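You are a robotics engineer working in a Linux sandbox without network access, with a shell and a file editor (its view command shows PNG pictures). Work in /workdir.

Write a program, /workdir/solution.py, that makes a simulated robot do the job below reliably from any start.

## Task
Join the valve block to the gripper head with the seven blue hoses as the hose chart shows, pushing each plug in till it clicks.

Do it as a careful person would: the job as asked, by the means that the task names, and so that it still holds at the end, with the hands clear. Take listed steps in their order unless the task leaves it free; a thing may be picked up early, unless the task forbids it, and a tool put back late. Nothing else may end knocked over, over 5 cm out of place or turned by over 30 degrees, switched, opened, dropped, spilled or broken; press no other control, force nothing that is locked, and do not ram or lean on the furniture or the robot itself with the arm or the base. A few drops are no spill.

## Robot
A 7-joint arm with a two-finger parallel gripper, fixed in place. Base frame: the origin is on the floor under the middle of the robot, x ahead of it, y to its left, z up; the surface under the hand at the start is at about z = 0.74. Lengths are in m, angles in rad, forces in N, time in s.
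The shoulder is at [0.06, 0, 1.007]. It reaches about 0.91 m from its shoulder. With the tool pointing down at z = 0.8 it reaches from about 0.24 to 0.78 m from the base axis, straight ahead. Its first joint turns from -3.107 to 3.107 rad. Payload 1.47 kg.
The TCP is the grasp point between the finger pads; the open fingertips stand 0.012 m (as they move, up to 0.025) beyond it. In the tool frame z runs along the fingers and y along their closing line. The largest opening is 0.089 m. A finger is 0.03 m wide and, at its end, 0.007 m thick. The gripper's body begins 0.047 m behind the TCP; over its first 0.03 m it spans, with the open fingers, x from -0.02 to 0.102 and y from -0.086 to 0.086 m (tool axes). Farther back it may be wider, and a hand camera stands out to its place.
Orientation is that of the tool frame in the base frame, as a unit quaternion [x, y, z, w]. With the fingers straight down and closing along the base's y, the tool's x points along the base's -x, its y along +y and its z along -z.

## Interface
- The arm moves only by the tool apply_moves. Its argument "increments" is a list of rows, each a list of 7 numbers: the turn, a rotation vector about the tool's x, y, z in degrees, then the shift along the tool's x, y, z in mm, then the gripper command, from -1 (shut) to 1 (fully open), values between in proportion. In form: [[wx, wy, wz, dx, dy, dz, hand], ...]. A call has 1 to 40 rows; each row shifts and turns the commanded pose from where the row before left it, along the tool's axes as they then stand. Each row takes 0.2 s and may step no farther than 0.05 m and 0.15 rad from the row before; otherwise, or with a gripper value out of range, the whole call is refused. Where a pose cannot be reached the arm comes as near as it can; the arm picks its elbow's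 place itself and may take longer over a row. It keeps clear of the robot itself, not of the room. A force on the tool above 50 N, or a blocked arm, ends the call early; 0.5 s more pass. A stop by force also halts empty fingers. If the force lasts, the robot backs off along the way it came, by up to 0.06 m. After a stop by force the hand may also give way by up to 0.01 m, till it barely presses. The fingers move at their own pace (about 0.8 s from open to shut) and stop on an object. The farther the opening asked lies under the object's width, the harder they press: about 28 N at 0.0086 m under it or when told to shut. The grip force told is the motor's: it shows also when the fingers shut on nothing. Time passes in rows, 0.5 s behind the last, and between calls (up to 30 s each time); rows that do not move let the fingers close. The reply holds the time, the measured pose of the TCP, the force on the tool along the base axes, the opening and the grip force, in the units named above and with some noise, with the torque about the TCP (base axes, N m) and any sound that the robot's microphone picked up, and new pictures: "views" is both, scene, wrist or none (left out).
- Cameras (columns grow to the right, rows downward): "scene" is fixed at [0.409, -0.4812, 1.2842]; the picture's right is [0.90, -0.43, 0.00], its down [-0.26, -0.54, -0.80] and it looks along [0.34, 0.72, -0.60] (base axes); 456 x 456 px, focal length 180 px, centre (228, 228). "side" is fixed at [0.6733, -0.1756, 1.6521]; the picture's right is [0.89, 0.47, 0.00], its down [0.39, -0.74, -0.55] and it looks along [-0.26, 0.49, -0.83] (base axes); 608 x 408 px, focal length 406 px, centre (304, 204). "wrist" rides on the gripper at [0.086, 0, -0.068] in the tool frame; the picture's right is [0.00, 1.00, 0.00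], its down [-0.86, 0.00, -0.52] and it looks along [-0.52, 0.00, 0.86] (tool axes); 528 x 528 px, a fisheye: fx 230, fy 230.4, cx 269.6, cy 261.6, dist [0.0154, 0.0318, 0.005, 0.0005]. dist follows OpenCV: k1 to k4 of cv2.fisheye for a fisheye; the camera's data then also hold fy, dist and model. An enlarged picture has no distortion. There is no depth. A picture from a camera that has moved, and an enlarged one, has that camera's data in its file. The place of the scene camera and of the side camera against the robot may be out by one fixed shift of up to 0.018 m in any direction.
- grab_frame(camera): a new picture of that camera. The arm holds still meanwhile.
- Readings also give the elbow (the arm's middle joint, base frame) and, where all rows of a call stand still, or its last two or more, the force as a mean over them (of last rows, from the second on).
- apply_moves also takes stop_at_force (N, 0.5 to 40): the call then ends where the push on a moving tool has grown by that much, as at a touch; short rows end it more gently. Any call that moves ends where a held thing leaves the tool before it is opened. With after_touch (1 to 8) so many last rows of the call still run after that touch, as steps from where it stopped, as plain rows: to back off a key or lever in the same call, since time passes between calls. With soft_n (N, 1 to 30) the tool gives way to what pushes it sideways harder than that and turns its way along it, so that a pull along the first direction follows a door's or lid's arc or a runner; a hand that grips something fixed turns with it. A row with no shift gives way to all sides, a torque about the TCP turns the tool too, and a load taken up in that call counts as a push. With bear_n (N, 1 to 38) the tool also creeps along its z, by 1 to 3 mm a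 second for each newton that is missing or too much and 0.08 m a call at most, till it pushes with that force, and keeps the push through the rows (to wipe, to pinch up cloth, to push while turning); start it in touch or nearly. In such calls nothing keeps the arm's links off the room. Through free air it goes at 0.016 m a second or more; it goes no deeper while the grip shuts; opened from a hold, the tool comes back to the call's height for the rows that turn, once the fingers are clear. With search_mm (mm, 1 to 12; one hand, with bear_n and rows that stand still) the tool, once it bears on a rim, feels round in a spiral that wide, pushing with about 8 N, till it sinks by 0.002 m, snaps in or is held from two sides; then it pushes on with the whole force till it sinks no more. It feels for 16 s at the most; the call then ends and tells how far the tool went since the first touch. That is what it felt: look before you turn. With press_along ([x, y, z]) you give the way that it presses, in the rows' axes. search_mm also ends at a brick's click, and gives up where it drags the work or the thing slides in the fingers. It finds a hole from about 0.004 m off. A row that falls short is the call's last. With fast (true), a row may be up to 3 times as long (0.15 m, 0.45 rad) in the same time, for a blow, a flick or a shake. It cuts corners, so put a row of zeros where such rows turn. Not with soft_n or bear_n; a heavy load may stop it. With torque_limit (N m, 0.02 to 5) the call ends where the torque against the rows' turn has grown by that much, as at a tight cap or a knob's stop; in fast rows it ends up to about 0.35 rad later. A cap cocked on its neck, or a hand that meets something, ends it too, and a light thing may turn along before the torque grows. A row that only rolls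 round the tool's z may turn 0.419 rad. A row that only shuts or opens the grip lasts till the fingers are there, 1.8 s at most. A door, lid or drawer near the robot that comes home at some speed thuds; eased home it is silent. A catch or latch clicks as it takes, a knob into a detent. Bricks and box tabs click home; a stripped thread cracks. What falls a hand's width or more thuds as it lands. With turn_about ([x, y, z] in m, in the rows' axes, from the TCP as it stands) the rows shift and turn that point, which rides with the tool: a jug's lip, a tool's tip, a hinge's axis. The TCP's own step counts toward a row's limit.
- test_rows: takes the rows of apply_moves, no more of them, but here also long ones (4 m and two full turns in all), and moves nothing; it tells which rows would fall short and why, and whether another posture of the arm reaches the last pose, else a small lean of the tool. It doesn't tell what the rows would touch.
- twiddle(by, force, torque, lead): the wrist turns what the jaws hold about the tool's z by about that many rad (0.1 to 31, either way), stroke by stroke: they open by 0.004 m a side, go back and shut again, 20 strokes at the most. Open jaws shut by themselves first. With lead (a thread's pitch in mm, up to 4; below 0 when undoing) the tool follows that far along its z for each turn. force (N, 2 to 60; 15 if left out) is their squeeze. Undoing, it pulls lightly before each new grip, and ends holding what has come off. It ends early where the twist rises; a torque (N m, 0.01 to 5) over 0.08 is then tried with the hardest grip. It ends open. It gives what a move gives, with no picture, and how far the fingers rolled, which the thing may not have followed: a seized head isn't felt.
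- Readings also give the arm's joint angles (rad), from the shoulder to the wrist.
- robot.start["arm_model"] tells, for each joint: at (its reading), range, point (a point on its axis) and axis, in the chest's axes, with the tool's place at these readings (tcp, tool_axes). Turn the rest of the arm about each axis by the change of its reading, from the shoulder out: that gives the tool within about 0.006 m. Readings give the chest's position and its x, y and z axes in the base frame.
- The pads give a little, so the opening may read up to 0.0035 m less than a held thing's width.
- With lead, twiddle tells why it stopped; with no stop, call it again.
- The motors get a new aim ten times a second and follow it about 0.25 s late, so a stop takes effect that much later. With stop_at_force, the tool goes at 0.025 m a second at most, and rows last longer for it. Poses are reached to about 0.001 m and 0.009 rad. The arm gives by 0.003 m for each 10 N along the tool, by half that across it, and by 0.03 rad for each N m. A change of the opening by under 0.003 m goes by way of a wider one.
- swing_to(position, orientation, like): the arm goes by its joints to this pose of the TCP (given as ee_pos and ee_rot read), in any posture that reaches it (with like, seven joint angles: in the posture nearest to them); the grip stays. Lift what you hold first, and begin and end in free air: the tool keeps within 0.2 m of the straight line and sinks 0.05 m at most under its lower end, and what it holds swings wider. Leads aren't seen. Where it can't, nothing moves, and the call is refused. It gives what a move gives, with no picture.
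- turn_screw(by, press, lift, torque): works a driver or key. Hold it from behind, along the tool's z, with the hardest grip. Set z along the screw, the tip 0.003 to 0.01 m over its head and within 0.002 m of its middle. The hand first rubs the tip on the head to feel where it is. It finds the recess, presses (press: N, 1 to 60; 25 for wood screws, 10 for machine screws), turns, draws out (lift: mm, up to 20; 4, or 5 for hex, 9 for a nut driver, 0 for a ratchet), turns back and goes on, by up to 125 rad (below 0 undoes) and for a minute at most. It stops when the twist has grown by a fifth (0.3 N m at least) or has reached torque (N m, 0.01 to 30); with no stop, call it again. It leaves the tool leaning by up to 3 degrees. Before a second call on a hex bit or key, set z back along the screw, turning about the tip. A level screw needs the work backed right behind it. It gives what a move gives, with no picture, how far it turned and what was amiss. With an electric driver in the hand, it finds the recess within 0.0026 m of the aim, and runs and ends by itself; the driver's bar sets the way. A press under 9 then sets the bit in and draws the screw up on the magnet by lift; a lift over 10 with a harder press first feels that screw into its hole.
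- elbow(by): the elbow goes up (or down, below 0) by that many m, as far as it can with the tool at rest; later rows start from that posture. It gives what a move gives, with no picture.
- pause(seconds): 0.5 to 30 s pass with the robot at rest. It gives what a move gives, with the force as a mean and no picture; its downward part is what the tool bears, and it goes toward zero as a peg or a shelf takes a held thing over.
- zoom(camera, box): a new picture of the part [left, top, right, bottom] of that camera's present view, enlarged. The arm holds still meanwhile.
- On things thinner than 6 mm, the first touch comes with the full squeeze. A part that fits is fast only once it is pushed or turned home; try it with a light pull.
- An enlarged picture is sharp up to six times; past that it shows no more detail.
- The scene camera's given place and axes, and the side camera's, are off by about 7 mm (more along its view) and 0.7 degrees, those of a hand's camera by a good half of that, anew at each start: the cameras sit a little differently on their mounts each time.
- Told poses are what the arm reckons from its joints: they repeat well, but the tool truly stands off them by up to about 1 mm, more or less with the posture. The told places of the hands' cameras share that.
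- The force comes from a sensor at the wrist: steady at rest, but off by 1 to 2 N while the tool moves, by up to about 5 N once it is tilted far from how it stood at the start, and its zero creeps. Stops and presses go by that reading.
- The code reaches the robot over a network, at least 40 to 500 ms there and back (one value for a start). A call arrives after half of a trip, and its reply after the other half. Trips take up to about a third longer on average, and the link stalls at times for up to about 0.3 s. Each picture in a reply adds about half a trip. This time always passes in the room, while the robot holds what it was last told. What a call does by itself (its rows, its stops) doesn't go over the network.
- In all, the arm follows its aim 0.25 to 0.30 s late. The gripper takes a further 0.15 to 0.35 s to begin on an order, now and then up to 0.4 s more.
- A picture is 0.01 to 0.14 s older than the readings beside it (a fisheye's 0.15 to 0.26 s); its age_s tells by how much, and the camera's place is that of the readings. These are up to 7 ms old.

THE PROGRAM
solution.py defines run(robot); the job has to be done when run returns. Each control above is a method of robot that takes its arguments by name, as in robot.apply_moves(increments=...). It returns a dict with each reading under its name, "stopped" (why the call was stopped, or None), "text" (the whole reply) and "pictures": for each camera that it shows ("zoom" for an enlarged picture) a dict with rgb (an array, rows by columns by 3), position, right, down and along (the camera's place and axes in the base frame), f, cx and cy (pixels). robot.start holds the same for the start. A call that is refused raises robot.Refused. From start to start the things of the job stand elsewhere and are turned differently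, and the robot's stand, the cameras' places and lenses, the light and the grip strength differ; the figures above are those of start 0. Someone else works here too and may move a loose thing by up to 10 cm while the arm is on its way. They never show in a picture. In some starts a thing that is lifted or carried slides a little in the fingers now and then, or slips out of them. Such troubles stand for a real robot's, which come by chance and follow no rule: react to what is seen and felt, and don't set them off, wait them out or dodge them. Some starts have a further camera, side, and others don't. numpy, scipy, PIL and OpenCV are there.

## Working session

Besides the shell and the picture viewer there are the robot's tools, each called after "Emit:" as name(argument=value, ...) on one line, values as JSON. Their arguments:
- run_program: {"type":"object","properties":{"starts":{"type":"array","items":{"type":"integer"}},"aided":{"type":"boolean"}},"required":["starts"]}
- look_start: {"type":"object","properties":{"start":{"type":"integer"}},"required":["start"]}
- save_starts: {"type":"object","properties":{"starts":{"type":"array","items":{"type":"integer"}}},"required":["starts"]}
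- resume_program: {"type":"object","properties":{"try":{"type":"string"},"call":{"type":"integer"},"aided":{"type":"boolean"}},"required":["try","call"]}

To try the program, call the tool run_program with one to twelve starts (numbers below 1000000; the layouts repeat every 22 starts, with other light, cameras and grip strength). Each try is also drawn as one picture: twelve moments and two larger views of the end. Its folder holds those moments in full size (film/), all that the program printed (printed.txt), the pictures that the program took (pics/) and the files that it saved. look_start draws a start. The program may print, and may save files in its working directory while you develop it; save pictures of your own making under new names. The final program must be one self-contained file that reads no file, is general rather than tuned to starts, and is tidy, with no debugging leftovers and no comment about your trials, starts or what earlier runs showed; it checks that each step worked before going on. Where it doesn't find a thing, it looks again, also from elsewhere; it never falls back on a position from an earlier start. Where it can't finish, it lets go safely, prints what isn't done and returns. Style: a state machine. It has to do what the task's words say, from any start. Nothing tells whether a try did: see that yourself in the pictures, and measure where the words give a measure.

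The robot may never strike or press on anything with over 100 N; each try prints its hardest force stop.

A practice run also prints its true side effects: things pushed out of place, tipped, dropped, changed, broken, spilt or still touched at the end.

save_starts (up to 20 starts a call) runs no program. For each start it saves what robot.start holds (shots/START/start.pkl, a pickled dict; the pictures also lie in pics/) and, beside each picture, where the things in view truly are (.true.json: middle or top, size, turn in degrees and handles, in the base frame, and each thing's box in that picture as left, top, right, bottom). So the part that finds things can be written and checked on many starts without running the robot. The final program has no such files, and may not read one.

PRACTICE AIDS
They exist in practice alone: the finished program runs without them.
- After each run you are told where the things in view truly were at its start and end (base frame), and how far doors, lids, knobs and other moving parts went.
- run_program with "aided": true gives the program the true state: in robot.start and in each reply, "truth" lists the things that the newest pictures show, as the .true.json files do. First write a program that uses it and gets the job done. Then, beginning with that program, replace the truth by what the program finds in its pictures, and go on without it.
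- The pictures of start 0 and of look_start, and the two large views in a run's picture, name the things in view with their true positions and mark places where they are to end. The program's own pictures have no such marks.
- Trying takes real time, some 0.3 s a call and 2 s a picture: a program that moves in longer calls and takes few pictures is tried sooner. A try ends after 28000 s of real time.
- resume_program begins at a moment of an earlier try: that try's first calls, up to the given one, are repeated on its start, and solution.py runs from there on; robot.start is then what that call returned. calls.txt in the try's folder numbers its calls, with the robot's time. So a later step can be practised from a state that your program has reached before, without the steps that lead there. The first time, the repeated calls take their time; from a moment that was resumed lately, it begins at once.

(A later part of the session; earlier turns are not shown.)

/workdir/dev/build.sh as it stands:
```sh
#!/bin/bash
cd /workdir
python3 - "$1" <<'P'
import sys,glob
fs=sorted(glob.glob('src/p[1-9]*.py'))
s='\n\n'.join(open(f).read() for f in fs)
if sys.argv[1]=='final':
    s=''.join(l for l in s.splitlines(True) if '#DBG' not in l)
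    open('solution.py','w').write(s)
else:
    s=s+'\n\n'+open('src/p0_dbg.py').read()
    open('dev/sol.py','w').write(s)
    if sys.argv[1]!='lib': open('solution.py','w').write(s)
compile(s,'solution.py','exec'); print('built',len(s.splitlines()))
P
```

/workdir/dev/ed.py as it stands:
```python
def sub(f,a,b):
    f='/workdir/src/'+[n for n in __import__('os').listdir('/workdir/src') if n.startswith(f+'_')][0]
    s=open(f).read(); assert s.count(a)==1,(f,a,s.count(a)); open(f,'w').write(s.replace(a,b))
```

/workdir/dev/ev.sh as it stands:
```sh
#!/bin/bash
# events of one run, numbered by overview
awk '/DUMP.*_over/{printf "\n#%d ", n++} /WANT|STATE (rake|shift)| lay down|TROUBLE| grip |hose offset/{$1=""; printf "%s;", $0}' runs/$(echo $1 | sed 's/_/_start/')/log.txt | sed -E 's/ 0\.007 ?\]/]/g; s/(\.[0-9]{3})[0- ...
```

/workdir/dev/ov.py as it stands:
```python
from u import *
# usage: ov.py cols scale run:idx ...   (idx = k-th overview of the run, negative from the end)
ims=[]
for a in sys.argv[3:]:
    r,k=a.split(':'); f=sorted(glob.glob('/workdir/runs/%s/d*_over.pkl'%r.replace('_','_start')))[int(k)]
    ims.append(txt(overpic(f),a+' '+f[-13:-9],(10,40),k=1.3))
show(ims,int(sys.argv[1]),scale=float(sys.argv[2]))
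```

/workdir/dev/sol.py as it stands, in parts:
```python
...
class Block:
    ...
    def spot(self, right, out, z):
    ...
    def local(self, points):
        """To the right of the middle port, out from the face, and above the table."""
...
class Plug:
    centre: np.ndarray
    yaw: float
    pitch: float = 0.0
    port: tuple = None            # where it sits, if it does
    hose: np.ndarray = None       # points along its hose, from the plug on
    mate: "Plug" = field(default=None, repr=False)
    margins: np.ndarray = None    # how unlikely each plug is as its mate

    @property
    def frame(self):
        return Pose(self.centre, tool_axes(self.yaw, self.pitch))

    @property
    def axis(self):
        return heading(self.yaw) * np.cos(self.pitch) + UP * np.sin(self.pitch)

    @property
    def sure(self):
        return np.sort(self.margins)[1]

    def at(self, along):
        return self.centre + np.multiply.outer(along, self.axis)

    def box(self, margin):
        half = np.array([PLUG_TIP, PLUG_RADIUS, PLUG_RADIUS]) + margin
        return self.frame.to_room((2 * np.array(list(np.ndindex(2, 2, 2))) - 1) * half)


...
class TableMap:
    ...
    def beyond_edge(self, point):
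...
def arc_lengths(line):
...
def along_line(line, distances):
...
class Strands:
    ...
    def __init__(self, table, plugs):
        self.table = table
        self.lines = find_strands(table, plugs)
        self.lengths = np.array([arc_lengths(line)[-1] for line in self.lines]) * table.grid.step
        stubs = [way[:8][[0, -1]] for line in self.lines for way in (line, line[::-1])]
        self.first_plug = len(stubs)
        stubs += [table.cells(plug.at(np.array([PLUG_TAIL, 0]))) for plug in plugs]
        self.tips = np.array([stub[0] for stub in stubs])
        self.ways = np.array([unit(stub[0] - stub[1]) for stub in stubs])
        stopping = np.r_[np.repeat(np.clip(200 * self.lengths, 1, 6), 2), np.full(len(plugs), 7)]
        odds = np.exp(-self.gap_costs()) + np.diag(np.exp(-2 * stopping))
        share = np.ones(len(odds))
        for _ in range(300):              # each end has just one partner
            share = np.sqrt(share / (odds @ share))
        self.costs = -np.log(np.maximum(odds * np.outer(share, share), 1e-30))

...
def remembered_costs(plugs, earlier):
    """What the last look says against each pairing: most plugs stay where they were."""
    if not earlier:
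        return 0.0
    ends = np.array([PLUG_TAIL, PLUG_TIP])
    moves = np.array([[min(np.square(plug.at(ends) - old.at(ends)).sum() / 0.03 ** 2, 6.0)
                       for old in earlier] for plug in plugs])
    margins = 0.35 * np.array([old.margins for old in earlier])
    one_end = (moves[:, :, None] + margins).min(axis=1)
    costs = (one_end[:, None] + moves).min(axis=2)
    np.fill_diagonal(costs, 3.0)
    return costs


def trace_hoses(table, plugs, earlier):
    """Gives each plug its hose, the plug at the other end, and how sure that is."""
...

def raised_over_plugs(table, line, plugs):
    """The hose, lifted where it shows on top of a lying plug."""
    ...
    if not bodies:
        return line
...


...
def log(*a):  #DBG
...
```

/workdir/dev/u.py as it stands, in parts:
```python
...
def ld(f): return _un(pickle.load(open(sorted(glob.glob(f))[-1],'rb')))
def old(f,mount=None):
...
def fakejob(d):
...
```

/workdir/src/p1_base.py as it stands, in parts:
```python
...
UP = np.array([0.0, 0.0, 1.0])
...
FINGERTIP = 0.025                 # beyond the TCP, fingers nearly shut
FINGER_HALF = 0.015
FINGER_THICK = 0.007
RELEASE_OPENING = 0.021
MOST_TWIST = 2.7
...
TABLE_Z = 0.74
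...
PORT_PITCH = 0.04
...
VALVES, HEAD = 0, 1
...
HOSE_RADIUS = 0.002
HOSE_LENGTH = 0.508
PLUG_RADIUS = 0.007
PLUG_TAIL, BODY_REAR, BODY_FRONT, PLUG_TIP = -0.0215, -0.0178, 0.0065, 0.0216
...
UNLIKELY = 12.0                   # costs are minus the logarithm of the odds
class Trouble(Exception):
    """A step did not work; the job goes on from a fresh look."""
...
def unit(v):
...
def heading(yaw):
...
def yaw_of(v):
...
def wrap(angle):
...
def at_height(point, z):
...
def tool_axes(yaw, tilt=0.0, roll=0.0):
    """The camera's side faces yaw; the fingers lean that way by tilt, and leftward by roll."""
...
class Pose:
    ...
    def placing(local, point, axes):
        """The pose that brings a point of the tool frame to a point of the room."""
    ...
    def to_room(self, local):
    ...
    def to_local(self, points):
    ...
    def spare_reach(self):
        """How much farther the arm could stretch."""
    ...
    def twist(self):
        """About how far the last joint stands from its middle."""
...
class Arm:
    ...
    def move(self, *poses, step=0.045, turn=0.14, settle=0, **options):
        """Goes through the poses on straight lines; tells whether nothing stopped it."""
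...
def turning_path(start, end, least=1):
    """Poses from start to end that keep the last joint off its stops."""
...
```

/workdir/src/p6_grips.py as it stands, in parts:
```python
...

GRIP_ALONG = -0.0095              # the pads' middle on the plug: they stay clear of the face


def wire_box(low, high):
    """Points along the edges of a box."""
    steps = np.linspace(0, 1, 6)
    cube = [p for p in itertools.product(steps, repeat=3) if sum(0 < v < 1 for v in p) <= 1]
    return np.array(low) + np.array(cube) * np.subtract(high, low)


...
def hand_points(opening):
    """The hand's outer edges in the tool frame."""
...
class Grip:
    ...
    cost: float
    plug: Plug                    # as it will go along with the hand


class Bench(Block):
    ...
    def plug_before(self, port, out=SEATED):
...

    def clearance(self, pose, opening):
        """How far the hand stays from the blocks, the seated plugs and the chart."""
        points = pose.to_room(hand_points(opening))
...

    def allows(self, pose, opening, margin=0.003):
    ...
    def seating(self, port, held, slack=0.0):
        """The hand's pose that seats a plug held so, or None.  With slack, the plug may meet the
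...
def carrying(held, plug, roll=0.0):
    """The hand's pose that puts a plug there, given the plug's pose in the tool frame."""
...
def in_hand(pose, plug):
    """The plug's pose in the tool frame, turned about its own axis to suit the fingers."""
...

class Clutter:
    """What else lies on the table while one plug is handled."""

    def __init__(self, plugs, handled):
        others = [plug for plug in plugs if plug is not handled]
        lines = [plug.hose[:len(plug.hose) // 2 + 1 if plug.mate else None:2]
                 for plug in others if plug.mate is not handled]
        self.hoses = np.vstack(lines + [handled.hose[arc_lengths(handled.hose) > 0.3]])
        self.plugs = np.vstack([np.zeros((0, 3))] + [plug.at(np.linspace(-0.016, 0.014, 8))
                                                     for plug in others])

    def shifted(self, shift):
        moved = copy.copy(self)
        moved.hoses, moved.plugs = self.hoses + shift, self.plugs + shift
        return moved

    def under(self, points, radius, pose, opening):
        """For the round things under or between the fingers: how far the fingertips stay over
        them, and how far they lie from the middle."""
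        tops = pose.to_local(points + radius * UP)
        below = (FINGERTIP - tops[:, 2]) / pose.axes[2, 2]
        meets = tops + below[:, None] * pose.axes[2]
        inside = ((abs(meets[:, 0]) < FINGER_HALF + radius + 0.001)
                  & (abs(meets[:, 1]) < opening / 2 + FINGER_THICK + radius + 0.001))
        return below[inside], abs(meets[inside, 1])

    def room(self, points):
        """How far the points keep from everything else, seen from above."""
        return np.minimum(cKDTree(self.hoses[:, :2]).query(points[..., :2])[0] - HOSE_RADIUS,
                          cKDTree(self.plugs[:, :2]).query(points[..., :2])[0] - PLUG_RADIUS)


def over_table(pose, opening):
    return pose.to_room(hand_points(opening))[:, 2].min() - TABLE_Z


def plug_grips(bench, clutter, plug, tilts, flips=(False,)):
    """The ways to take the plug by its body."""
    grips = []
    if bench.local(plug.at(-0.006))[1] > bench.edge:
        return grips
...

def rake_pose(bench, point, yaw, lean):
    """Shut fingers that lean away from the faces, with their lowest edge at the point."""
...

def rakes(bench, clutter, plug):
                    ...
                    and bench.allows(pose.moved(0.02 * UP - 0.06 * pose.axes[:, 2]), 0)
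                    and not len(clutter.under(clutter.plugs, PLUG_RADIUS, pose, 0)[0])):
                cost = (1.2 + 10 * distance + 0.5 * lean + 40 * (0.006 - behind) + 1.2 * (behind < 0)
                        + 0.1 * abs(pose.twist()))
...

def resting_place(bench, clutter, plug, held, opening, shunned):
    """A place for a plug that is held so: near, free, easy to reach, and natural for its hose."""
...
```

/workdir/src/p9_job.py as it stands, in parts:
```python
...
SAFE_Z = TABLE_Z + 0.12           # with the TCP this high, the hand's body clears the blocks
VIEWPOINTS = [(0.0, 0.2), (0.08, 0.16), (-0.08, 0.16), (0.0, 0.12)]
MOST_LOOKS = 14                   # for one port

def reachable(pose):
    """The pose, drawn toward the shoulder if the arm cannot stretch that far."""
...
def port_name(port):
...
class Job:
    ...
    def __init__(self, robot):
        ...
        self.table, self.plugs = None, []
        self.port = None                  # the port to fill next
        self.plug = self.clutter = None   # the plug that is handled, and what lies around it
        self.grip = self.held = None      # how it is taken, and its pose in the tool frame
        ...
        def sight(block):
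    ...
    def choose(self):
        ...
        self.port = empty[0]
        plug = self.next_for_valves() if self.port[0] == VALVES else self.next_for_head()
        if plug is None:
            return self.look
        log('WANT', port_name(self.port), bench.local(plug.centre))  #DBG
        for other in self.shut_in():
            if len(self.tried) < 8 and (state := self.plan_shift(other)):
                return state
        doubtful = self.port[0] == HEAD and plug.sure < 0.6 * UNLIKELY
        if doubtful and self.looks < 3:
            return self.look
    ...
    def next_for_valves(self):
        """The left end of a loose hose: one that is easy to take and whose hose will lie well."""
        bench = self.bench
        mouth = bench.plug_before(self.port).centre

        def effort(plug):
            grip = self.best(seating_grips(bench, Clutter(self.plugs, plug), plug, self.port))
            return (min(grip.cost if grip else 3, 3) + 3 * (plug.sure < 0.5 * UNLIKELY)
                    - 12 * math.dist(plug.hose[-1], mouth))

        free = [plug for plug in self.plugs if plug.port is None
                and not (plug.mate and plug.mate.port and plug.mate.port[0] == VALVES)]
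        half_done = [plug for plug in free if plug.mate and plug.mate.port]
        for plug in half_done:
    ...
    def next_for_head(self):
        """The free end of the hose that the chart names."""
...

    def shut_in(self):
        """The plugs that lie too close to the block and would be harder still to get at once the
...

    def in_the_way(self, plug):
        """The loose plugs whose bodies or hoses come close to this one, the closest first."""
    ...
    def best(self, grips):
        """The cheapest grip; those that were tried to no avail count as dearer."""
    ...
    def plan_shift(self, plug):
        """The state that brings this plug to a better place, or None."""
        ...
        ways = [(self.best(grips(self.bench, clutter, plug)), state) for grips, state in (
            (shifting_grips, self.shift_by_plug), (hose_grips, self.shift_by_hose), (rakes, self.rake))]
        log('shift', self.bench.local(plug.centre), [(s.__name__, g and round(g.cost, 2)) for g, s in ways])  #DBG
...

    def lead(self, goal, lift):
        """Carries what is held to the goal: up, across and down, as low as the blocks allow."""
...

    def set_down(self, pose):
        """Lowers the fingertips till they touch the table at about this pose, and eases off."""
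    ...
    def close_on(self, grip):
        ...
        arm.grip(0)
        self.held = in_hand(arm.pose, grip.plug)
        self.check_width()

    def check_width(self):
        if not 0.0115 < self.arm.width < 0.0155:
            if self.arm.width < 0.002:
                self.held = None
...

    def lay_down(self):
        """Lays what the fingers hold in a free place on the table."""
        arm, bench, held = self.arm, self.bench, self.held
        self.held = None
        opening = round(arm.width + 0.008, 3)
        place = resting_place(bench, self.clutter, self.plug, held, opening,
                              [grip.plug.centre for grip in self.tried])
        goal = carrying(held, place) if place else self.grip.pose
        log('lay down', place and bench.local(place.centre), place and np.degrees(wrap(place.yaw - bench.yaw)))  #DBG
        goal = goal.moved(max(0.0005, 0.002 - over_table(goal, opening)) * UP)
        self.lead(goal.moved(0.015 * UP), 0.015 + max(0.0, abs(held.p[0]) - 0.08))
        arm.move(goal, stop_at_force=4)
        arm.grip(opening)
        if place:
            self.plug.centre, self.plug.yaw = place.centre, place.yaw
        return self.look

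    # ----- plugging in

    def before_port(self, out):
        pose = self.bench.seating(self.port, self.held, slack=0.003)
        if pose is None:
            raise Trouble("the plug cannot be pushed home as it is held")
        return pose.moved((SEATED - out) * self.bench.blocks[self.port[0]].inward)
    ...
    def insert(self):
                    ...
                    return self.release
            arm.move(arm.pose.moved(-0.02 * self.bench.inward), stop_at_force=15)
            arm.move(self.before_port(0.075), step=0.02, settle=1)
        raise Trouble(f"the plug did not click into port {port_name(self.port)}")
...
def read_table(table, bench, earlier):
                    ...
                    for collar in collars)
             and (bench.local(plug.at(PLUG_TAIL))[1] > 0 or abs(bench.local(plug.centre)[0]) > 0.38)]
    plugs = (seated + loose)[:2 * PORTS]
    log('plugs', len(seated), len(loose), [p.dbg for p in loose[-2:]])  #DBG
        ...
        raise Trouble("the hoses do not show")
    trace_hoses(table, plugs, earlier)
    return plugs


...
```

View /workdir/tmp/a.png

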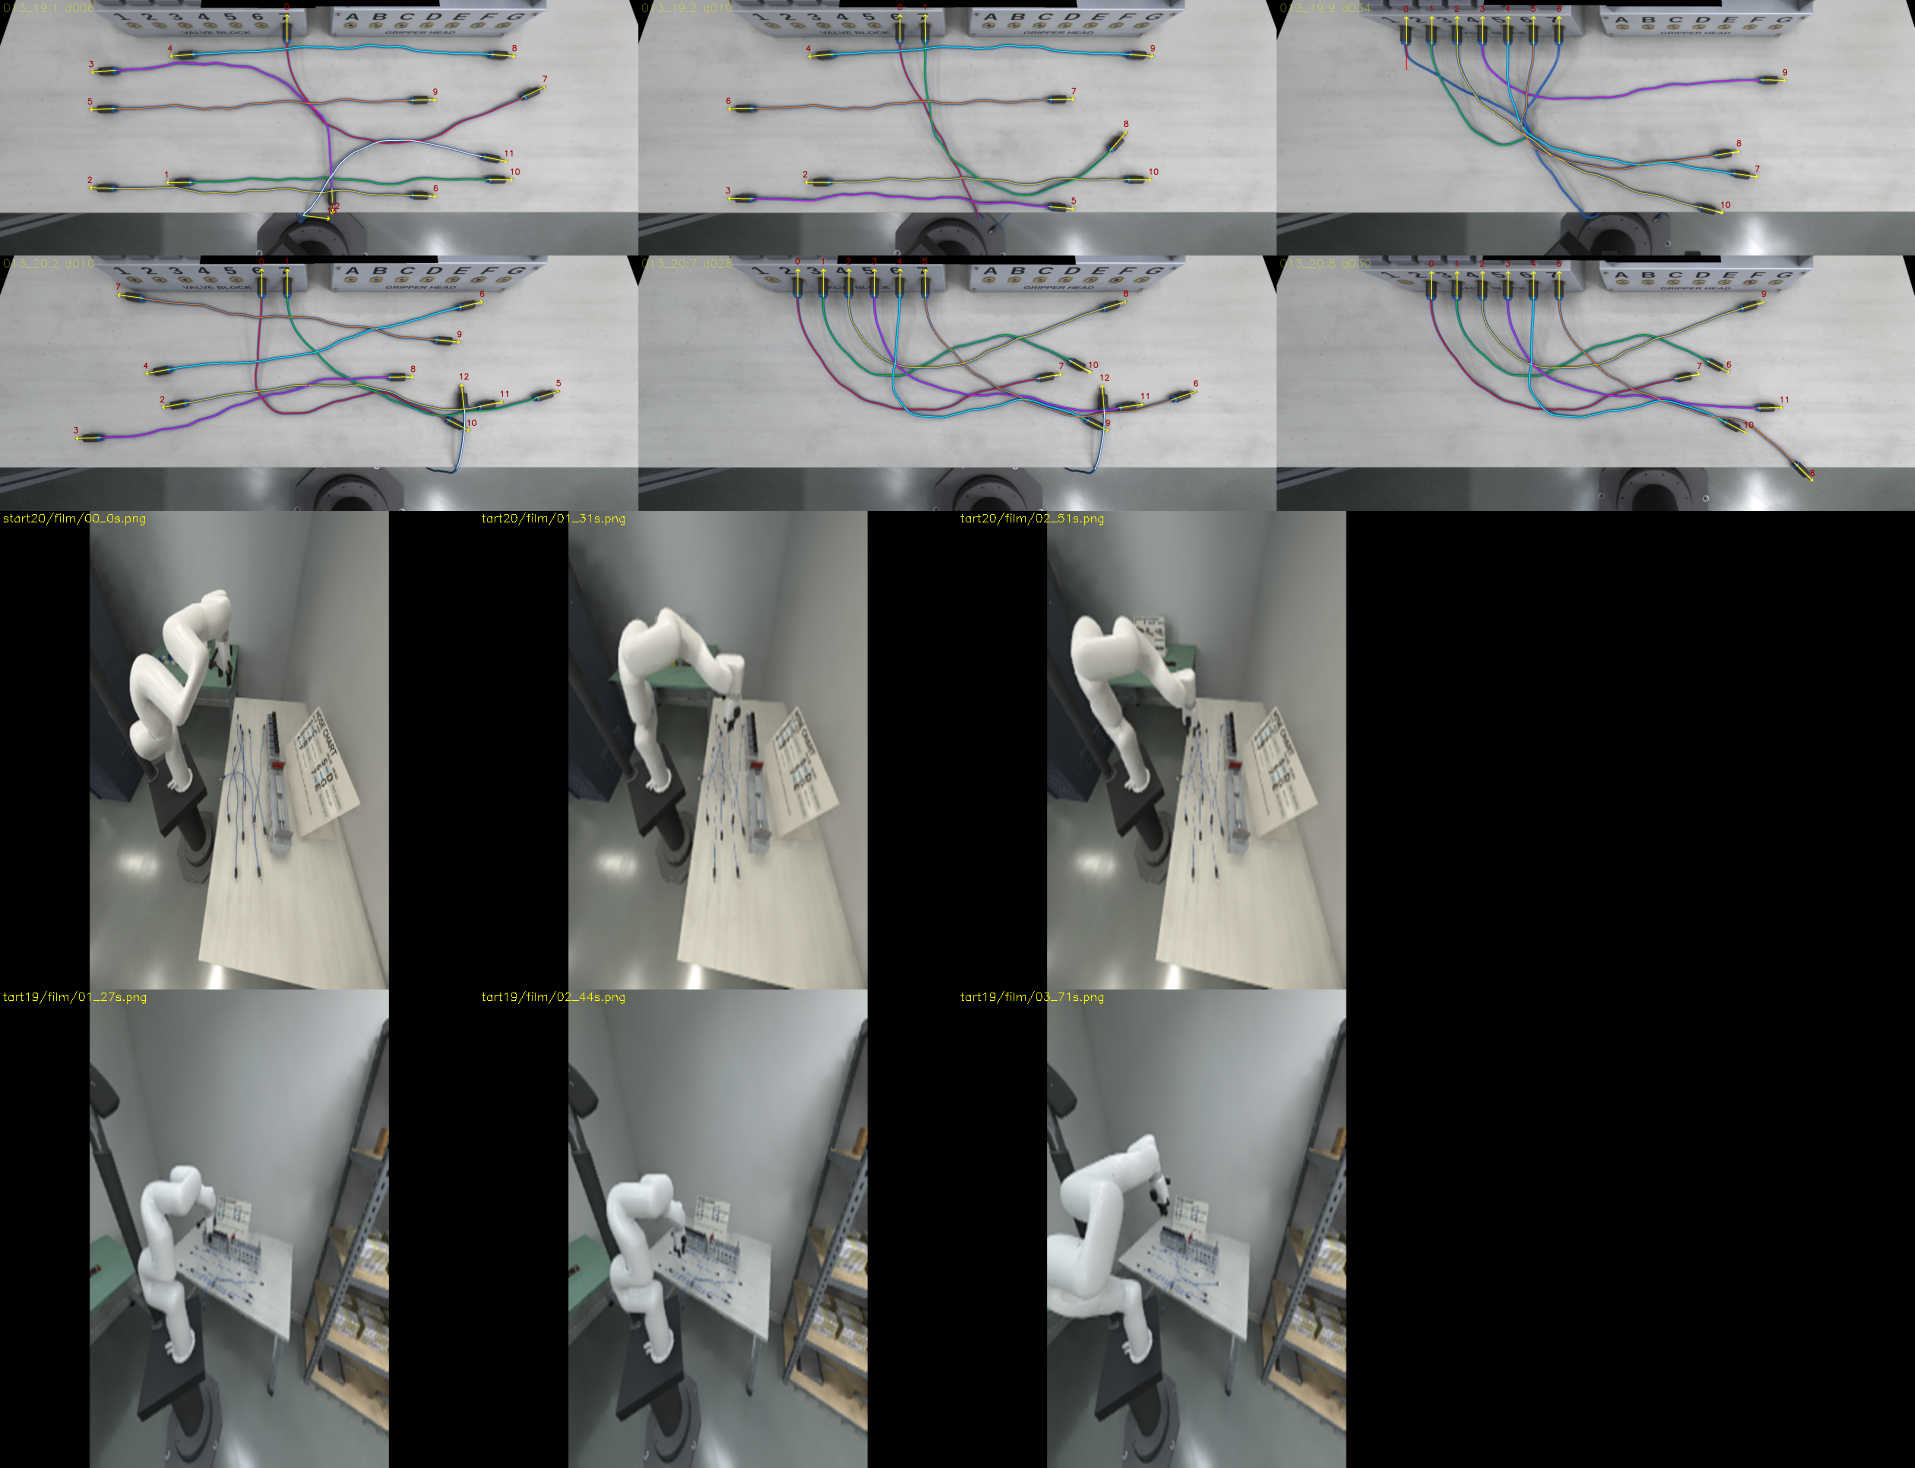

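```bash
cd /workdir; cp -r src /workdir/tmp/src_013; cd dev; python3 - <<'E'
from ed import sub
# ---- tracing: hoses that run over the edge
sub('p5','''        stopping = np.r_[np.repeat(np.clip(200 * self.lengths, 1, 6), 2), np.full(len(plugs), 7)]
''','''        stopping = np.r_[np.repeat(np.clip(200 * self.lengths, 1, 6), 2), np.full(len(plugs), 7)]
        stopping[:self.first_plug][table.beyond_edge(table.grid.points(self.tips[:self.first_plug]))] = 2
''')
sub('p5','''    ends = np.array([PLUG_TAIL, PLUG_TIP])
''','''    earlier = [plug for plug in earlier if not plug.hidden]
    ends = np.array([PLUG_TAIL, PLUG_TIP])
''')
sub('p5','''def raised_over_plugs(''','''def hanging_ends(table, plugs):
    """A stand-in for each plug that hangs out of sight below the table's edge."""
    ends = []
    for plug in plugs:
        if plug.mate is None and table.beyond_edge(plug.hose[-1]) and not table.beyond_edge(plug.hose[0]):
            hose = plug.hose[np.nonzero(~table.beyond_edge(plug.hose))[0][-1]::-1]
            way = unit(hose[0] - along_line(hose, 0.02))
            plug.mate = Plug(hose[0] - PLUG_TAIL * way, yaw_of(way), hose=hose, mate=plug,
                             margins=plug.margins, hidden=True)
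            ends.append(plug.mate)
    return ends


def raised_over_plugs(''')
sub('p3','''    margins: np.ndarray = None    # how unlikely each plug is as its mate
''','''    margins: np.ndarray = None    # how unlikely each plug is as its mate
    hidden: bool = False          # it hangs below the table's edge
''')
sub('p9','''             and (bench.local(plug.at(PLUG_TAIL))[1] > 0 or abs(bench.local(plug.centre)[0]) > 0.38)]
''','''             and bench.local(plug.at(PLUG_TAIL))[1] < bench.edge
             and (bench.local(plug.at(PLUG_TAIL))[1] > 0 or abs(bench.local(plug.centre)[0]) > 0.38)]
''')
sub('p9','''    trace_hoses(table, plugs, earlier)
    return plugs
''','''    trace_hoses(table, plugs, earlier)
    return plugs + hanging_ends(table, plugs)
''')

# ---- grips
s=open('/workdir/src/p6_grips.py').read()
a=s.index('class Clutter:'); b=s.index('def rake_pose(')
s=s[:a]+'''class Clutter:
    """What else lies on the table while one plug is handled, as balls (x, y, z, radius)."""

    def __init__(self, plugs, handled):
        others = [plug for plug in plugs if plug is not handled]
        lines = [plug.hose[:len(plug.hose) // 2 + 1 if plug.mate else None:2]
                 for plug in others if plug.mate is not handled]
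        points = np.vstack(lines + [handled.hose[arc_lengths(handled.hose) > 0.35]])
        self.hoses = np.c_[points, np.full(len(points), HOSE_RADIUS)]
        alongs, radii = np.array(PLUG_BALLS).T
        self.plugs = np.vstack([np.zeros((0, 4))] + [np.c_[plug.at(alongs), radii] for plug in others])

    def shifted(self, shift):
        moved = copy.copy(self)
        moved.hoses, moved.plugs = self.hoses + np.r_[shift, 0], self.plugs + np.r_[shift, 0]
        return moved


def under_fingers(balls, pose, opening):
    """For the balls under or between the fingers: how far the fingertips stay over them, and
    where they lie along and across the pads."""
    radii = balls[:, 3]
    tops = pose.to_local(balls[:, :3] + np.outer(radii, UP))
    gaps = (FINGERTIP - tops[:, 2]) / pose.axes[2, 2]
    meets = tops + gaps[:, None] * pose.axes[2]
    inside = ((abs(meets[:, 0]) < FINGER_HALF + radii + 0.001)
              & (abs(meets[:, 1]) < opening / 2 + FINGER_THICK + radii + 0.001))
    return gaps[inside], meets[inside, 1]


def hits(balls, pose, opening):
    return (under_fingers(balls, pose, opening)[0] < 0.002).any()


def room(balls, points):
    """How far the points keep from the balls, seen from above."""
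    distances, nearest = cKDTree(balls[:, :2]).query(points[..., :2])
    return distances - balls[nearest, 3]


def over_table(pose, opening):
    return pose.to_room(hand_points(opening))[:, 2].min() - TABLE_Z


def plug_grips(bench, clutter, plug, part, tilts, flips=(False,)):
    """The ways to take the plug by that part."""
    grips = []
    middle, first, last, radius, extra = GRIP_PARTS[part]
    if plug.hidden or bench.local(plug.at(first))[1] > bench.edge:
        return grips
    rolls = np.radians([0, 7, -7, 13, -13])
    for tilt, roll, flip, play in itertools.product(tilts, rolls, flips, (0.012, 0.006)):
        opening = round(2 * radius + play, 3)
        pitch = np.clip(plug.pitch, -0.4, 0.4) * (-1 if flip else 1)
        axes = tool_axes(plug.yaw + np.pi * flip, tilt + pitch, roll)
        pose = Pose.placing([0, 0, FINGERTIP - 0.006], plug.at(middle), axes)
        gaps, asides = under_fingers(clutter.hoses, pose, opening)
        lying = gaps > -0.01
        rise = max(0.0, 0.0013 - over_table(pose, opening), *(0.0004 - gaps[lying]))
        pose = pose.moved(rise * axes[:, 2] / axes[2, 2])
        depths = FINGERTIP - pose.to_local(plug.at(np.linspace(first, last, 11)))[:, 2]
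        hold = np.clip(depths / 0.003, 0, 1).mean()
        if (hold > 0.25 and not hits(clutter.plugs, pose, opening)
                and bench.allows(pose, opening) and bench.allows(pose.moved(0.04 * UP), opening)):
            across = (abs(asides[~lying]) < opening / 2).any()
            cost = (extra + 2 * (1 - hold) + abs(tilt) + 2 * abs(roll) + 0.2 * flip + 0.1 * (play < 0.01)
                    + 0.3 * lying.any() + 1.2 * (~lying).any() + 2.5 * across
                    + 0.5 * (pose.spare_reach() < 0.01))
            grips.append(Grip(pose, opening, cost, plug, 2 * radius))
    return grips


def seating_grips(bench, clutter, plug, port):
    """The ways to take the plug so that it can then be pushed into the port."""
    def held(tilt):
        pose = Pose.placing([0, 0, FINGERTIP - 0.004], plug.at(GRIP_ALONG),
                            tool_axes(plug.yaw, tilt + plug.pitch))
        return in_hand(pose, plug)

    tilts = [tilt for tilt in np.radians([4, 8, 12, 16, 20, 25, 30])
             if bench.seating(port, held(tilt))]
    grips = plug_grips(bench, clutter, plug, "body", tilts) if abs(plug.pitch) < 0.4 else []
    # The tilt that the port itself demands is no fault of where the plug lies.
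    return [replace(grip, cost=grip.cost - 4 * tilts[0] + 0.25) for grip in grips]


def shifting_grips(bench, clutter, plug):
    """The ways to take the plug only to lay it elsewhere."""
    return [grip for part in GRIP_PARTS for grip in plug_grips(
        bench, clutter, plug, part, np.radians([0, 10, -10, 20, -20]), (False, True))]


def overhang(bench, plug):
    """How much of the plug's hose shows beyond the table's edge, and how much is out of sight."""
    lengths = arc_lengths(plug.hose)
    shown = lengths[np.argmax(bench.local(plug.hose)[:, 1] < bench.edge)]
    return shown, plug.hidden * np.clip(HOSE_LENGTH - lengths[-1], 0, 0.3)


def hose_grips(bench, clutter, plug):
    """The ways to take the plug's hose where it lies on the table."""
    grips = []
    shown, unseen = overhang(bench, plug)
    for distance in np.arange(shown + 0.021, min(shown + 0.26, arc_lengths(plug.hose)[-1] - 0.02), 0.01):
        near, middle, far = along_line(plug.hose, distance + np.array([-0.012, 0, 0.012]))
        yaw = yaw_of(near - far)
        ahead = at_height(middle + (distance + unseen - PLUG_TAIL) * heading(yaw), TABLE_Z + PLUG_RADIUS)
        for flip, opening in itertools.product((False, True), (0.017, 0.01)):
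            pose = Pose.placing([0, 0, FINGERTIP], at_height((near + middle + far) / 3, TABLE_Z),
                                tool_axes(yaw + np.pi * flip))
            if (not hits(clutter.plugs, pose, opening)
                    and bench.allows(pose, opening) and bench.allows(pose.moved(0.04 * UP), opening)):
                cost = (0.6 + 14 * (distance - shown) + 0.2 * flip + 0.3 * (opening < 0.015)
                        + 2.5 * hits(clutter.hoses, pose, opening))
                grips.append(Grip(pose, opening, cost, replace(plug, centre=ahead, yaw=yaw), 2 * HOSE_RADIUS))
    return grips


'''+s[b:]
a=s.index('def resting_place(')
s=s[:a]+'''def resting_place(bench, clutter, plug, held, opening, ports, shunned):
    """A place for a plug that is held so: near, free, easy to reach, natural for its hose, and
    not under the hoses of these ports."""
    right, out, _ = bench.local(plug.centre)
    span = min(0.2 + np.linalg.norm(held.p[:2]), 0.42)
    pivot = along_line(plug.hose, span - overhang(bench, plug)[1])
    costs, places = [], []
    for sideways, outward, turn in itertools.product(
            np.arange(-0.3, 0.301, 0.02), np.arange(0.08, bench.edge - 0.04, 0.01), (0.0, 0.35, -0.35)):
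        centre = bench.spot(right + sideways, outward, TABLE_Z + PLUG_RADIUS)
        place = replace(plug, centre=centre, yaw=yaw_of(centre - pivot) + turn, pitch=0.0)
        taut = plug.mate and math.dist(centre, plug.mate.at(-0.08)) > (0.43 if plug.mate.port else 0.55)
        if not taut and not bench.at_brink(place, 0.02) and abs(right + sideways) < 0.45:
            places.append(place)
            costs.append(3 * np.hypot(sideways, outward - out) + abs(turn)
                         + 6 * abs(math.dist(centre, pivot) - span - 0.015)
                         + 2 * bench.under_hoses(centre, ports, 0.02)
                         + sum(math.dist(centre[:2], old[:2]) < 0.03 for old in shunned))
    if not places:
        return None
    lines = np.array([place.at(np.linspace(0.02, -0.14, 17)) for place in places])
    beside_plugs = room(clutter.plugs, lines)
    free = np.minimum(beside_plugs[:, :7], room(clutter.hoses, lines[:, :7])).min(axis=1)
    costs = (costs + 70 * np.clip(0.035 - free, 0, None)
             + 40 * np.clip(0.025 - beside_plugs.min(axis=1), 0, None))
    for place in (places[k] for k in np.argsort(costs)[:600]):
        again = Pose.placing([0, 0, FINGERTIP], place.at(GRIP_ALONG), tool_axes(place.yaw, 0.15))
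        if (again.spare_reach() > 0.025 and abs(again.twist()) < MOST_TWIST - 0.3
                and bench.allows(carrying(held, place), opening) and bench.allows(again, 0.026, 0.012)
                and bench.local(carrying(held, place).p)[1] < bench.edge - 0.02):
            return place
    return None
'''
open('/workdir/src/p6_grips.py','w').write(s)
sub('p6','''                    and not len(clutter.under(clutter.plugs, PLUG_RADIUS, pose, 0)[0])):
''','''                    and not hits(clutter.plugs, pose, 0)):
''')
sub('p6','''GRIP_ALONG = -0.0095              # the pads' middle on the plug: they stay clear of the face
''','''GRIP_ALONG = -0.0095              # the pads' middle on the plug: they stay clear of the face
# Along the plug: the pads' middle, and from where to where they bear; the radius there; a cost.
GRIP_PARTS = {"body": (GRIP_ALONG, -0.016, 0.004, PLUG_RADIUS, 0.0),
              "front": (0.011, -0.004, 0.005, PLUG_RADIUS, 0.3),
              "rear": (-0.022, -0.016, -0.007, PLUG_RADIUS, 0.3),
              "nipple": (0.0245, 0.01, 0.02, 0.003, 0.5)}
PLUG_BALLS = [(-0.016, 0.0055), (-0.011, 0.007), (-0.006, 0.007), (0.0, 0.007), (0.01, 0.003),
              (0.0145, 0.003), (0.019, 0.003)]
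''')
sub('p6','''    plug: Plug                    # as it will go along with the hand
''','''    plug: Plug                    # as it will go along with the hand
    width: float = 0.0            # of what comes between the fingers
''')
sub('p6','''    def clearance(self, pose, opening):
''','''    def right_of(self, port):
        return self.local(self.blocks[port[0]].ports()[port[1]])[0]

    def at_brink(self, plug, margin=0.0):
        """Whether a small push along its hose would send the plug over the table's edge."""
        return max(self.local(plug.at(np.array([0.0, 0.07])))[:, 1] + [0.012, 0]) > self.edge - margin

    def under_hoses(self, point, ports, margin=0.0):
        """Whether the point lies where the hoses come down from these ports."""
        right, out, _ = self.local(point)
        return out < 0.16 + margin and any(abs(right - self.right_of(port)) < 0.045 + margin
                                           for port in ports)

    def clearance(self, pose, opening):
''')

# ---- job
sub('p9','MOST_LOOKS = 14 ','MOST_LOOKS = 24 ')
sub('p9','''        plug = self.next_for_valves() if self.port[0] == VALVES else self.next_for_head()
        if plug is None:
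            return self.look
        log('WANT', port_name(self.port), bench.local(plug.centre))  #DBG
        for other in self.shut_in():
            if len(self.tried) < 8 and (state := self.plan_shift(other)):
                return state
        doubtful = self.port[0] == HEAD and plug.sure < 0.6 * UNLIKELY
''','''        self.wanted = plug = self.next_for_valves() if self.port[0] == VALVES else self.next_for_head()
        log('WANT', port_name(self.port), plug and bench.local(plug.centre), plug and plug.sure)  #DBG
        for other in self.at_risk():
            if len(self.tried) < 10 and (state := self.plan_shift(other)):
                return state
        if plug is None:
            return self.look
        doubtful = self.port[0] == HEAD and plug.sure < 0.6 * UNLIKELY * (1 - (self.looks / 20) ** 2)
''')
sub('p9','''        mouth = bench.plug_before(self.port).centre

        def effort(plug):
            grip = self.best(seating_grips(bench, Clutter(self.plugs, plug), plug, self.port))
            return (min(grip.cost if grip else 3, 3) + 3 * (plug.sure < 0.5 * UNLIKELY)
                    - 12 * math.dist(plug.hose[-1], mouth))
''','''        mouth = bench.plug_before(self.port).centre

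        def effort(plug):
            grip = self.best(seating_grips(bench, Clutter(self.plugs, plug), plug, self.port))
            rights = sorted(bench.local(other.centre)[0] for other in left if other is not plug)[::-1]
            buried = sum(max(0.0, right + turn * PORT_PITCH + 0.06 - bench.right_of(self.port))
                         for turn, right in enumerate(rights))
            return (min(grip.cost if grip else 3, 3) + 3 * (plug.sure < 0.5 * UNLIKELY) + 120 * buried
                    - 12 * math.dist(plug.hose[-1], mouth))
''')
sub('p9','''        """The left end of a loose hose: one that is easy to take and whose hose will lie well."""
''','''        """The left end of a loose hose: one that is easy to take, whose hose will lie well, and
        that leaves the others time to be taken before hoses come to lie over them."""
''')
s=open('/workdir/src/p9_job.py').read()
a=s.index('    def shut_in(self):'); b=s.index('    def in_the_way(')
s=s[:a]+'''    def at_risk(self):
        """The plugs to move before the port is filled: first those that may go over the table's
        edge, then those that its hose would shut in; each time the outermost first."""
        bench = self.bench
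        mouth = bench.right_of(self.port)

        def shut_in(plug):
            right, out, _ = bench.local(plug.centre)
            if plug is not self.wanted and bench.under_hoses(plug.centre, [self.port]):
                return True
            return (out < 0.06 and 0 < right / mouth < 1 + 0.12 / abs(mouth)
                    and not seating_grips(bench, Clutter([plug], plug), plug, self.port))

        loose = sorted((plug for plug in self.plugs if plug.port is None),
                       key=lambda plug: -bench.local(plug.centre)[1] - overhang(bench, plug)[1])
        return ([plug for plug in loose if bench.at_brink(plug) and (plug.hidden or plug is not self.wanted)]
                + [plug for plug in loose if shut_in(plug)])

'''+s[b:]
a=s.index('    def lay_down(self):'); b=s.index('    # ----- plugging in')
s=s[:a]+'''    def lay_down(self):
        """Lays what the fingers hold in a free place on the table, the plug first."""
        arm, bench, held = self.arm, self.bench, self.held
        self.held = None
        opening = round(arm.width + 0.008, 3)
        ports = bench.filled if self.plug is self.wanted else bench.filled | {self.port}
        place = resting_place(bench, self.clutter, self.plug, held, opening, ports,
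                              [grip.plug.centre for grip in self.tried])
        goal = carrying(held, place) if place else self.grip.pose
        log('lay down', place and bench.local(place.centre), place and np.degrees(wrap(place.yaw - bench.yaw)), abs(held.p[0]))  #DBG
        goal = goal.moved(max(0.0005, 0.002 - over_table(goal, opening)) * UP)
        free = abs(held.p[0])
        droop = free ** 3 / (free ** 2 + 0.0105)
        landing = goal.moved(max(0.0, free - 0.09) * unit(at_height(goal.axes @ held.p, 0)) + droop * UP)
        self.lead(landing.moved(0.015 * UP), 0.015, HOSE_LENGTH - free)
        arm.move(goal.moved(0.015 * UP), step=0.02)
        arm.move(goal, stop_at_force=4)
        arm.grip(opening)
        if place:
            self.plug.centre, self.plug.yaw = place.centre, place.yaw
        return self.look

'''+s[b:]
a=s.index('    def lead(self, goal, lift):'); b=s.index('    def set_down(')
s=s[:a]+'''    def lead(self, goal, lift, hose=HOSE_LENGTH):
        """Carries what is held to the goal: up, across and down, as low as the blocks allow, and
        without tugging at the other plug, which is that much hose away."""
        arm, mate = self.arm, self.plug.mate

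        def slack(pose):
            if mate and mate.port:
                away = pose.p - mate.at(-0.06)
                most = np.sqrt(max((hose - 0.04) ** 2 - away[2] ** 2, 0.05 ** 2))
                pose = pose.moved(min(0.0, most - np.linalg.norm(away[:2])) * unit(at_height(away, 0)))
            return reachable(pose)

        lowest = max(arm.pose.p[2], goal.p[2])
        for z in np.linspace(lowest, max(lowest, SAFE_Z), 4) + lift:
            up, over = (slack(Pose(at_height(pose.p, z), pose.axes)) for pose in (arm.pose, goal))
            path = [slack(pose) for pose in turning_path(up, over, 6)]
            if all(self.bench.clearance(pose, RELEASE_OPENING) > 0.005 for pose in path[:-1]):
                break
        if not arm.move(up, *path, slack(goal), step=0.03, settle=1):
            raise Trouble("the arm was stopped on its way")

'''+s[b:]
open('/workdir/src/p9_job.py','w').write(s)
sub('p9','''        self.port = None                  # the port to fill next
''','''        self.port = self.wanted = None    # the port to fill next, and the plug for it
''')
sub('p9','''        self.held = in_hand(arm.pose, grip.plug)
        self.check_width()

    def check_width(self):
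        if not 0.0115 < self.arm.width < 0.0155:
''','''        self.grip, self.held = grip, in_hand(arm.pose, grip.plug)
        self.check_width()

    def check_width(self):
        if not -0.0025 < self.arm.width - self.grip.width < 0.0015:
''')
sub('p9','''            arm.move(arm.pose.moved(-0.02 * self.bench.inward), stop_at_force=15)
''','''            if not arm.move(arm.pose.moved(-0.02 * self.bench.inward), stop_at_force=8) and clicked:
                return self.release
''')
E
./build.sh lib; cat > t14.py <<'E'
from u import *
# t14.py run:idx ... -> what choose does
for a in sys.argv[1:]:
    r,k=a.split(':'); f=sorted(glob.glob('/workdir/runs/%s/d*_over.pkl'%r.replace('_','_start')))[int(k)]
    print('=====',a); j=fakejob(ld(f)); t=time.time(); s=j.choose(); b=j.bench
    print(s.__name__,'%.1fs'%(time.time()-t),end=' ')
    if s.__name__.startswith('shift'):
        g=j.grip; held=in_hand(g.pose,g.plug); t=time.time()
        p=resting_place(b,j.clutter,j.plug,held,0.02,b.filled if j.plug is j.wanted else b.filled|{j.port},[g.plug.centre])
        print('grip at',b.local(g.pose.p),g.width,'d %.3f'%held.p[0],'->',p and b.local(p.centre),p and round(np.degrees(wrap(p.yaw-b.yaw))),'%.1fs'%(time.time()-t),end='')
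    print()
E
python3 t14.py 013_19:0 013_20:0 013_19:2 013_20:7 013_7:-1 013_0:-1 013_0:0 013_0:2 013_0:3 013_12:13 013_3:11 013_3:17 013_3:19 | sed 's/np.float64//g; s/shift_by_//g'
```

```text
built 1979
===== 013_19:0
plugs 0 13 [(0.97, 0.71), (0.98, 0.69)]
WANT 7 [-0.0383  0.3193  0.002 ] 21.6152
shift [-0.0383  0.3193  0.002 ] [('plug', None), ('hose', (3.69)), ('rake', None)]
hose 0.4s grip at [-0.0194  0.2812  0.025 ] 0.004 d 0.169 -> [-0.2383  0.16    0.007 ] 87 0.2s
===== 013_20:0
plugs 0 14 [(1.0, 0.56), (0.98, 0.55)]
WANT 7 [0.0492 0.3134 0.007 ] 12.8483
shift [0.0492 0.3134 0.007 ] [('plug', (0.2)), ('hose', (1.09)), ('rake', None)]
plug 0.4s grip at [0.0452 0.3048 0.0263] 0.014 d -0.010 -> [-0.1508  0.08    0.007 ] 81 0.1s
===== 013_19:2
plugs 2 9 [(0.98, 0.7), (0.97, 0.68)]
WANT 5 [-0.2382  0.2538  0.007 ] 10.3766
shift [0.0409 0.3197 0.002 ] [('plug', None), ('hose', (3.39)), ('rake', None)]
hose 0.3s grip at [0.023  0.2811 0.025 ] 0.004 d 0.241 -> [0.1809 0.2    0.007 ] -111 0.2s
===== 013_20:7
plugs 6 7 [(0.92, 0.61), (0.93, 0.52)]
WANT 1 [0.2355 0.3209 0.0013] 18.3301
shift [0.2355 0.3209 0.0013] [('plug', None), ('hose', (1.09)), ('rake', None)]
hose 0.0s grip at [0.2462 0.2798 0.025 ] 0.004 d -0.342 -> [-0.0445  0.26    0.007 ] 100 0.3s
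===== 013_7:-1
plugs 6 8 [(0.96, 0.74), (0.97, 0.52)]
WANT 1 [-0.2018  0.0552  0.007 ] 15.0425
shift [-0.2018  0.0552  0.007 ] [('plug', None), ('hose', (3.67)), ('rake', None)]
hose 0.4s grip at [-0.1736  0.1108  0.025 ] 0.004 d 0.062 -> [-0.2418  0.18    0.007 ] 106 0.2s
===== 013_0:-1
plugs 5 9 [(0.91, 0.8), (0.95, 0.64)]
WANT 2 [-0.2356  0.097   0.007 ] 9.3486
shift [-0.243   0.1143  0.007 ] [('plug', (0.84)), ('hose', (3.53)), ('rake', None)]
plug 0.4s grip at [-0.2676  0.1116  0.0277] 0.006 d -0.024 -> [-0.263  0.19   0.007] 106 0.1s
===== 013_0:0
plugs 0 14 [(0.99, 0.77), (0.98, 0.74)]
WANT 7 [-0.2582  0.2586  0.007 ] 19.4458
take 0.2s 
===== 013_0:2
plugs 2 12 [(0.99, 0.75), (0.98, 0.76)]
WANT 5 [-0.2842  0.0783  0.007 ] 17.7289
take 0.3s 
===== 013_0:3
plugs 3 11 [(0.99, 0.75), (0.98, 0.76)]
WANT 4 [-0.2429  0.1146  0.007 ] 8.2734
shift [-0.2429  0.1146  0.007 ] [('plug', None), ('hose', (1.03)), ('rake', None)]
hose 0.5s grip at [-0.1905  0.1149  0.025 ] 0.004 d 0.052 -> [-0.2429  0.15    0.007 ] 97 0.2s
===== 013_12:13
plugs 7 7 [(1.0, 0.75), (0.95, 0.84)]
WANT A [0.2104 0.0894 0.007 ] 7.5995
shift [0.2104 0.0894 0.007 ] [('plug', (1.38)), ('hose', (3.81)), ('rake', None)]
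plug 0.3s grip at [0.234  0.0819 0.0293] 0.006 d -0.024 -> [0.1704 0.08   0.007 ] -76 0.1s
===== 013_3:11
plugs 7 7 [(0.99, 0.76), (0.96, 0.72)]
WANT A [0.1823 0.098  0.007 ] 8.6355
shift [0.1823 0.098  0.007 ] [('plug', (0.5)), ('hose', (3.53)), ('rake', None)]
plug 0.4s grip at [0.2066 0.0948 0.0263] 0.006 d -0.025 -> [0.1623 0.14   0.007 ] -86 0.1s
===== 013_3:17
plugs 10 4 [(1.0, 0.77), (1.0, 0.48)]
WANT D [0.2541 0.2302 0.007 ] 12.3959
shift [0.2541 0.2302 0.007 ] [('plug', (0.3)), ('hose', (3.41)), ('rake', None)]
plug 0.5s grip at [0.265  0.2285 0.0263] 0.014 d -0.011 -> [0.2141 0.12   0.007 ] -58 0.2s
===== 013_3:19
plugs 10 4 [(0.94, 0.55), (0.99, 0.38)]
WANT D [0.2418 0.2333 0.007 ] 7.2905
shift [0.2418 0.2333 0.007 ] [('plug', (0.3)), ('hose', (1.03)), ('rake', None)]
plug 0.5s grip at [0.2426 0.2443 0.0263] 0.014 d -0.011 -> [0.2818 0.15   0.007 ] -87 0.1s
```

```bash
cd /workdir/dev; python3 - <<'E'
from ed import sub
sub('p6','''        if (again.spare_reach() > 0.025 and abs(again.twist()) < MOST_TWIST - 0.3
                and bench.allows(carrying(held, place), opening) and bench.allows(again, 0.026, 0.012)
                and bench.local(carrying(held, place).p)[1] < bench.edge - 0.02):
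''','''        pose = carrying(held, place)
        if (again.spare_reach() > 0.025 and abs(again.twist()) < MOST_TWIST - 0.3
                and abs(pose.twist() - twist) < 2.8 and bench.local(pose.p)[1] < bench.edge - 0.02
                and bench.allows(pose, 0.024) and bench.allows(again, 0.026, 0.012)):
''')
sub('p6','def resting_place(bench, clutter, plug, held, opening, ports, shunned):','def resting_place(bench, clutter, plug, held, twist, ports, shunned):')
sub('p9','self.plug, held, opening, ports,','self.plug, held, arm.pose.twist(), ports,')
E
sed -i 's/held,0.02,/held,g.pose.twist(),/' t14.py; ./build.sh dev; python3 t14.py 013_19:0 013_20:0 | grep 'grip at'
```

```text
built 1980
shift_by_hose 0.3s grip at [-0.0194  0.2812  0.025 ] 0.004 d 0.169 -> [-0.2383  0.16    0.007 ] 87 0.1s
shift_by_plug 0.4s grip at [0.0452 0.3048 0.0263] 0.014 d -0.010 -> [-0.1508  0.08    0.007 ] 81 0.1s
```

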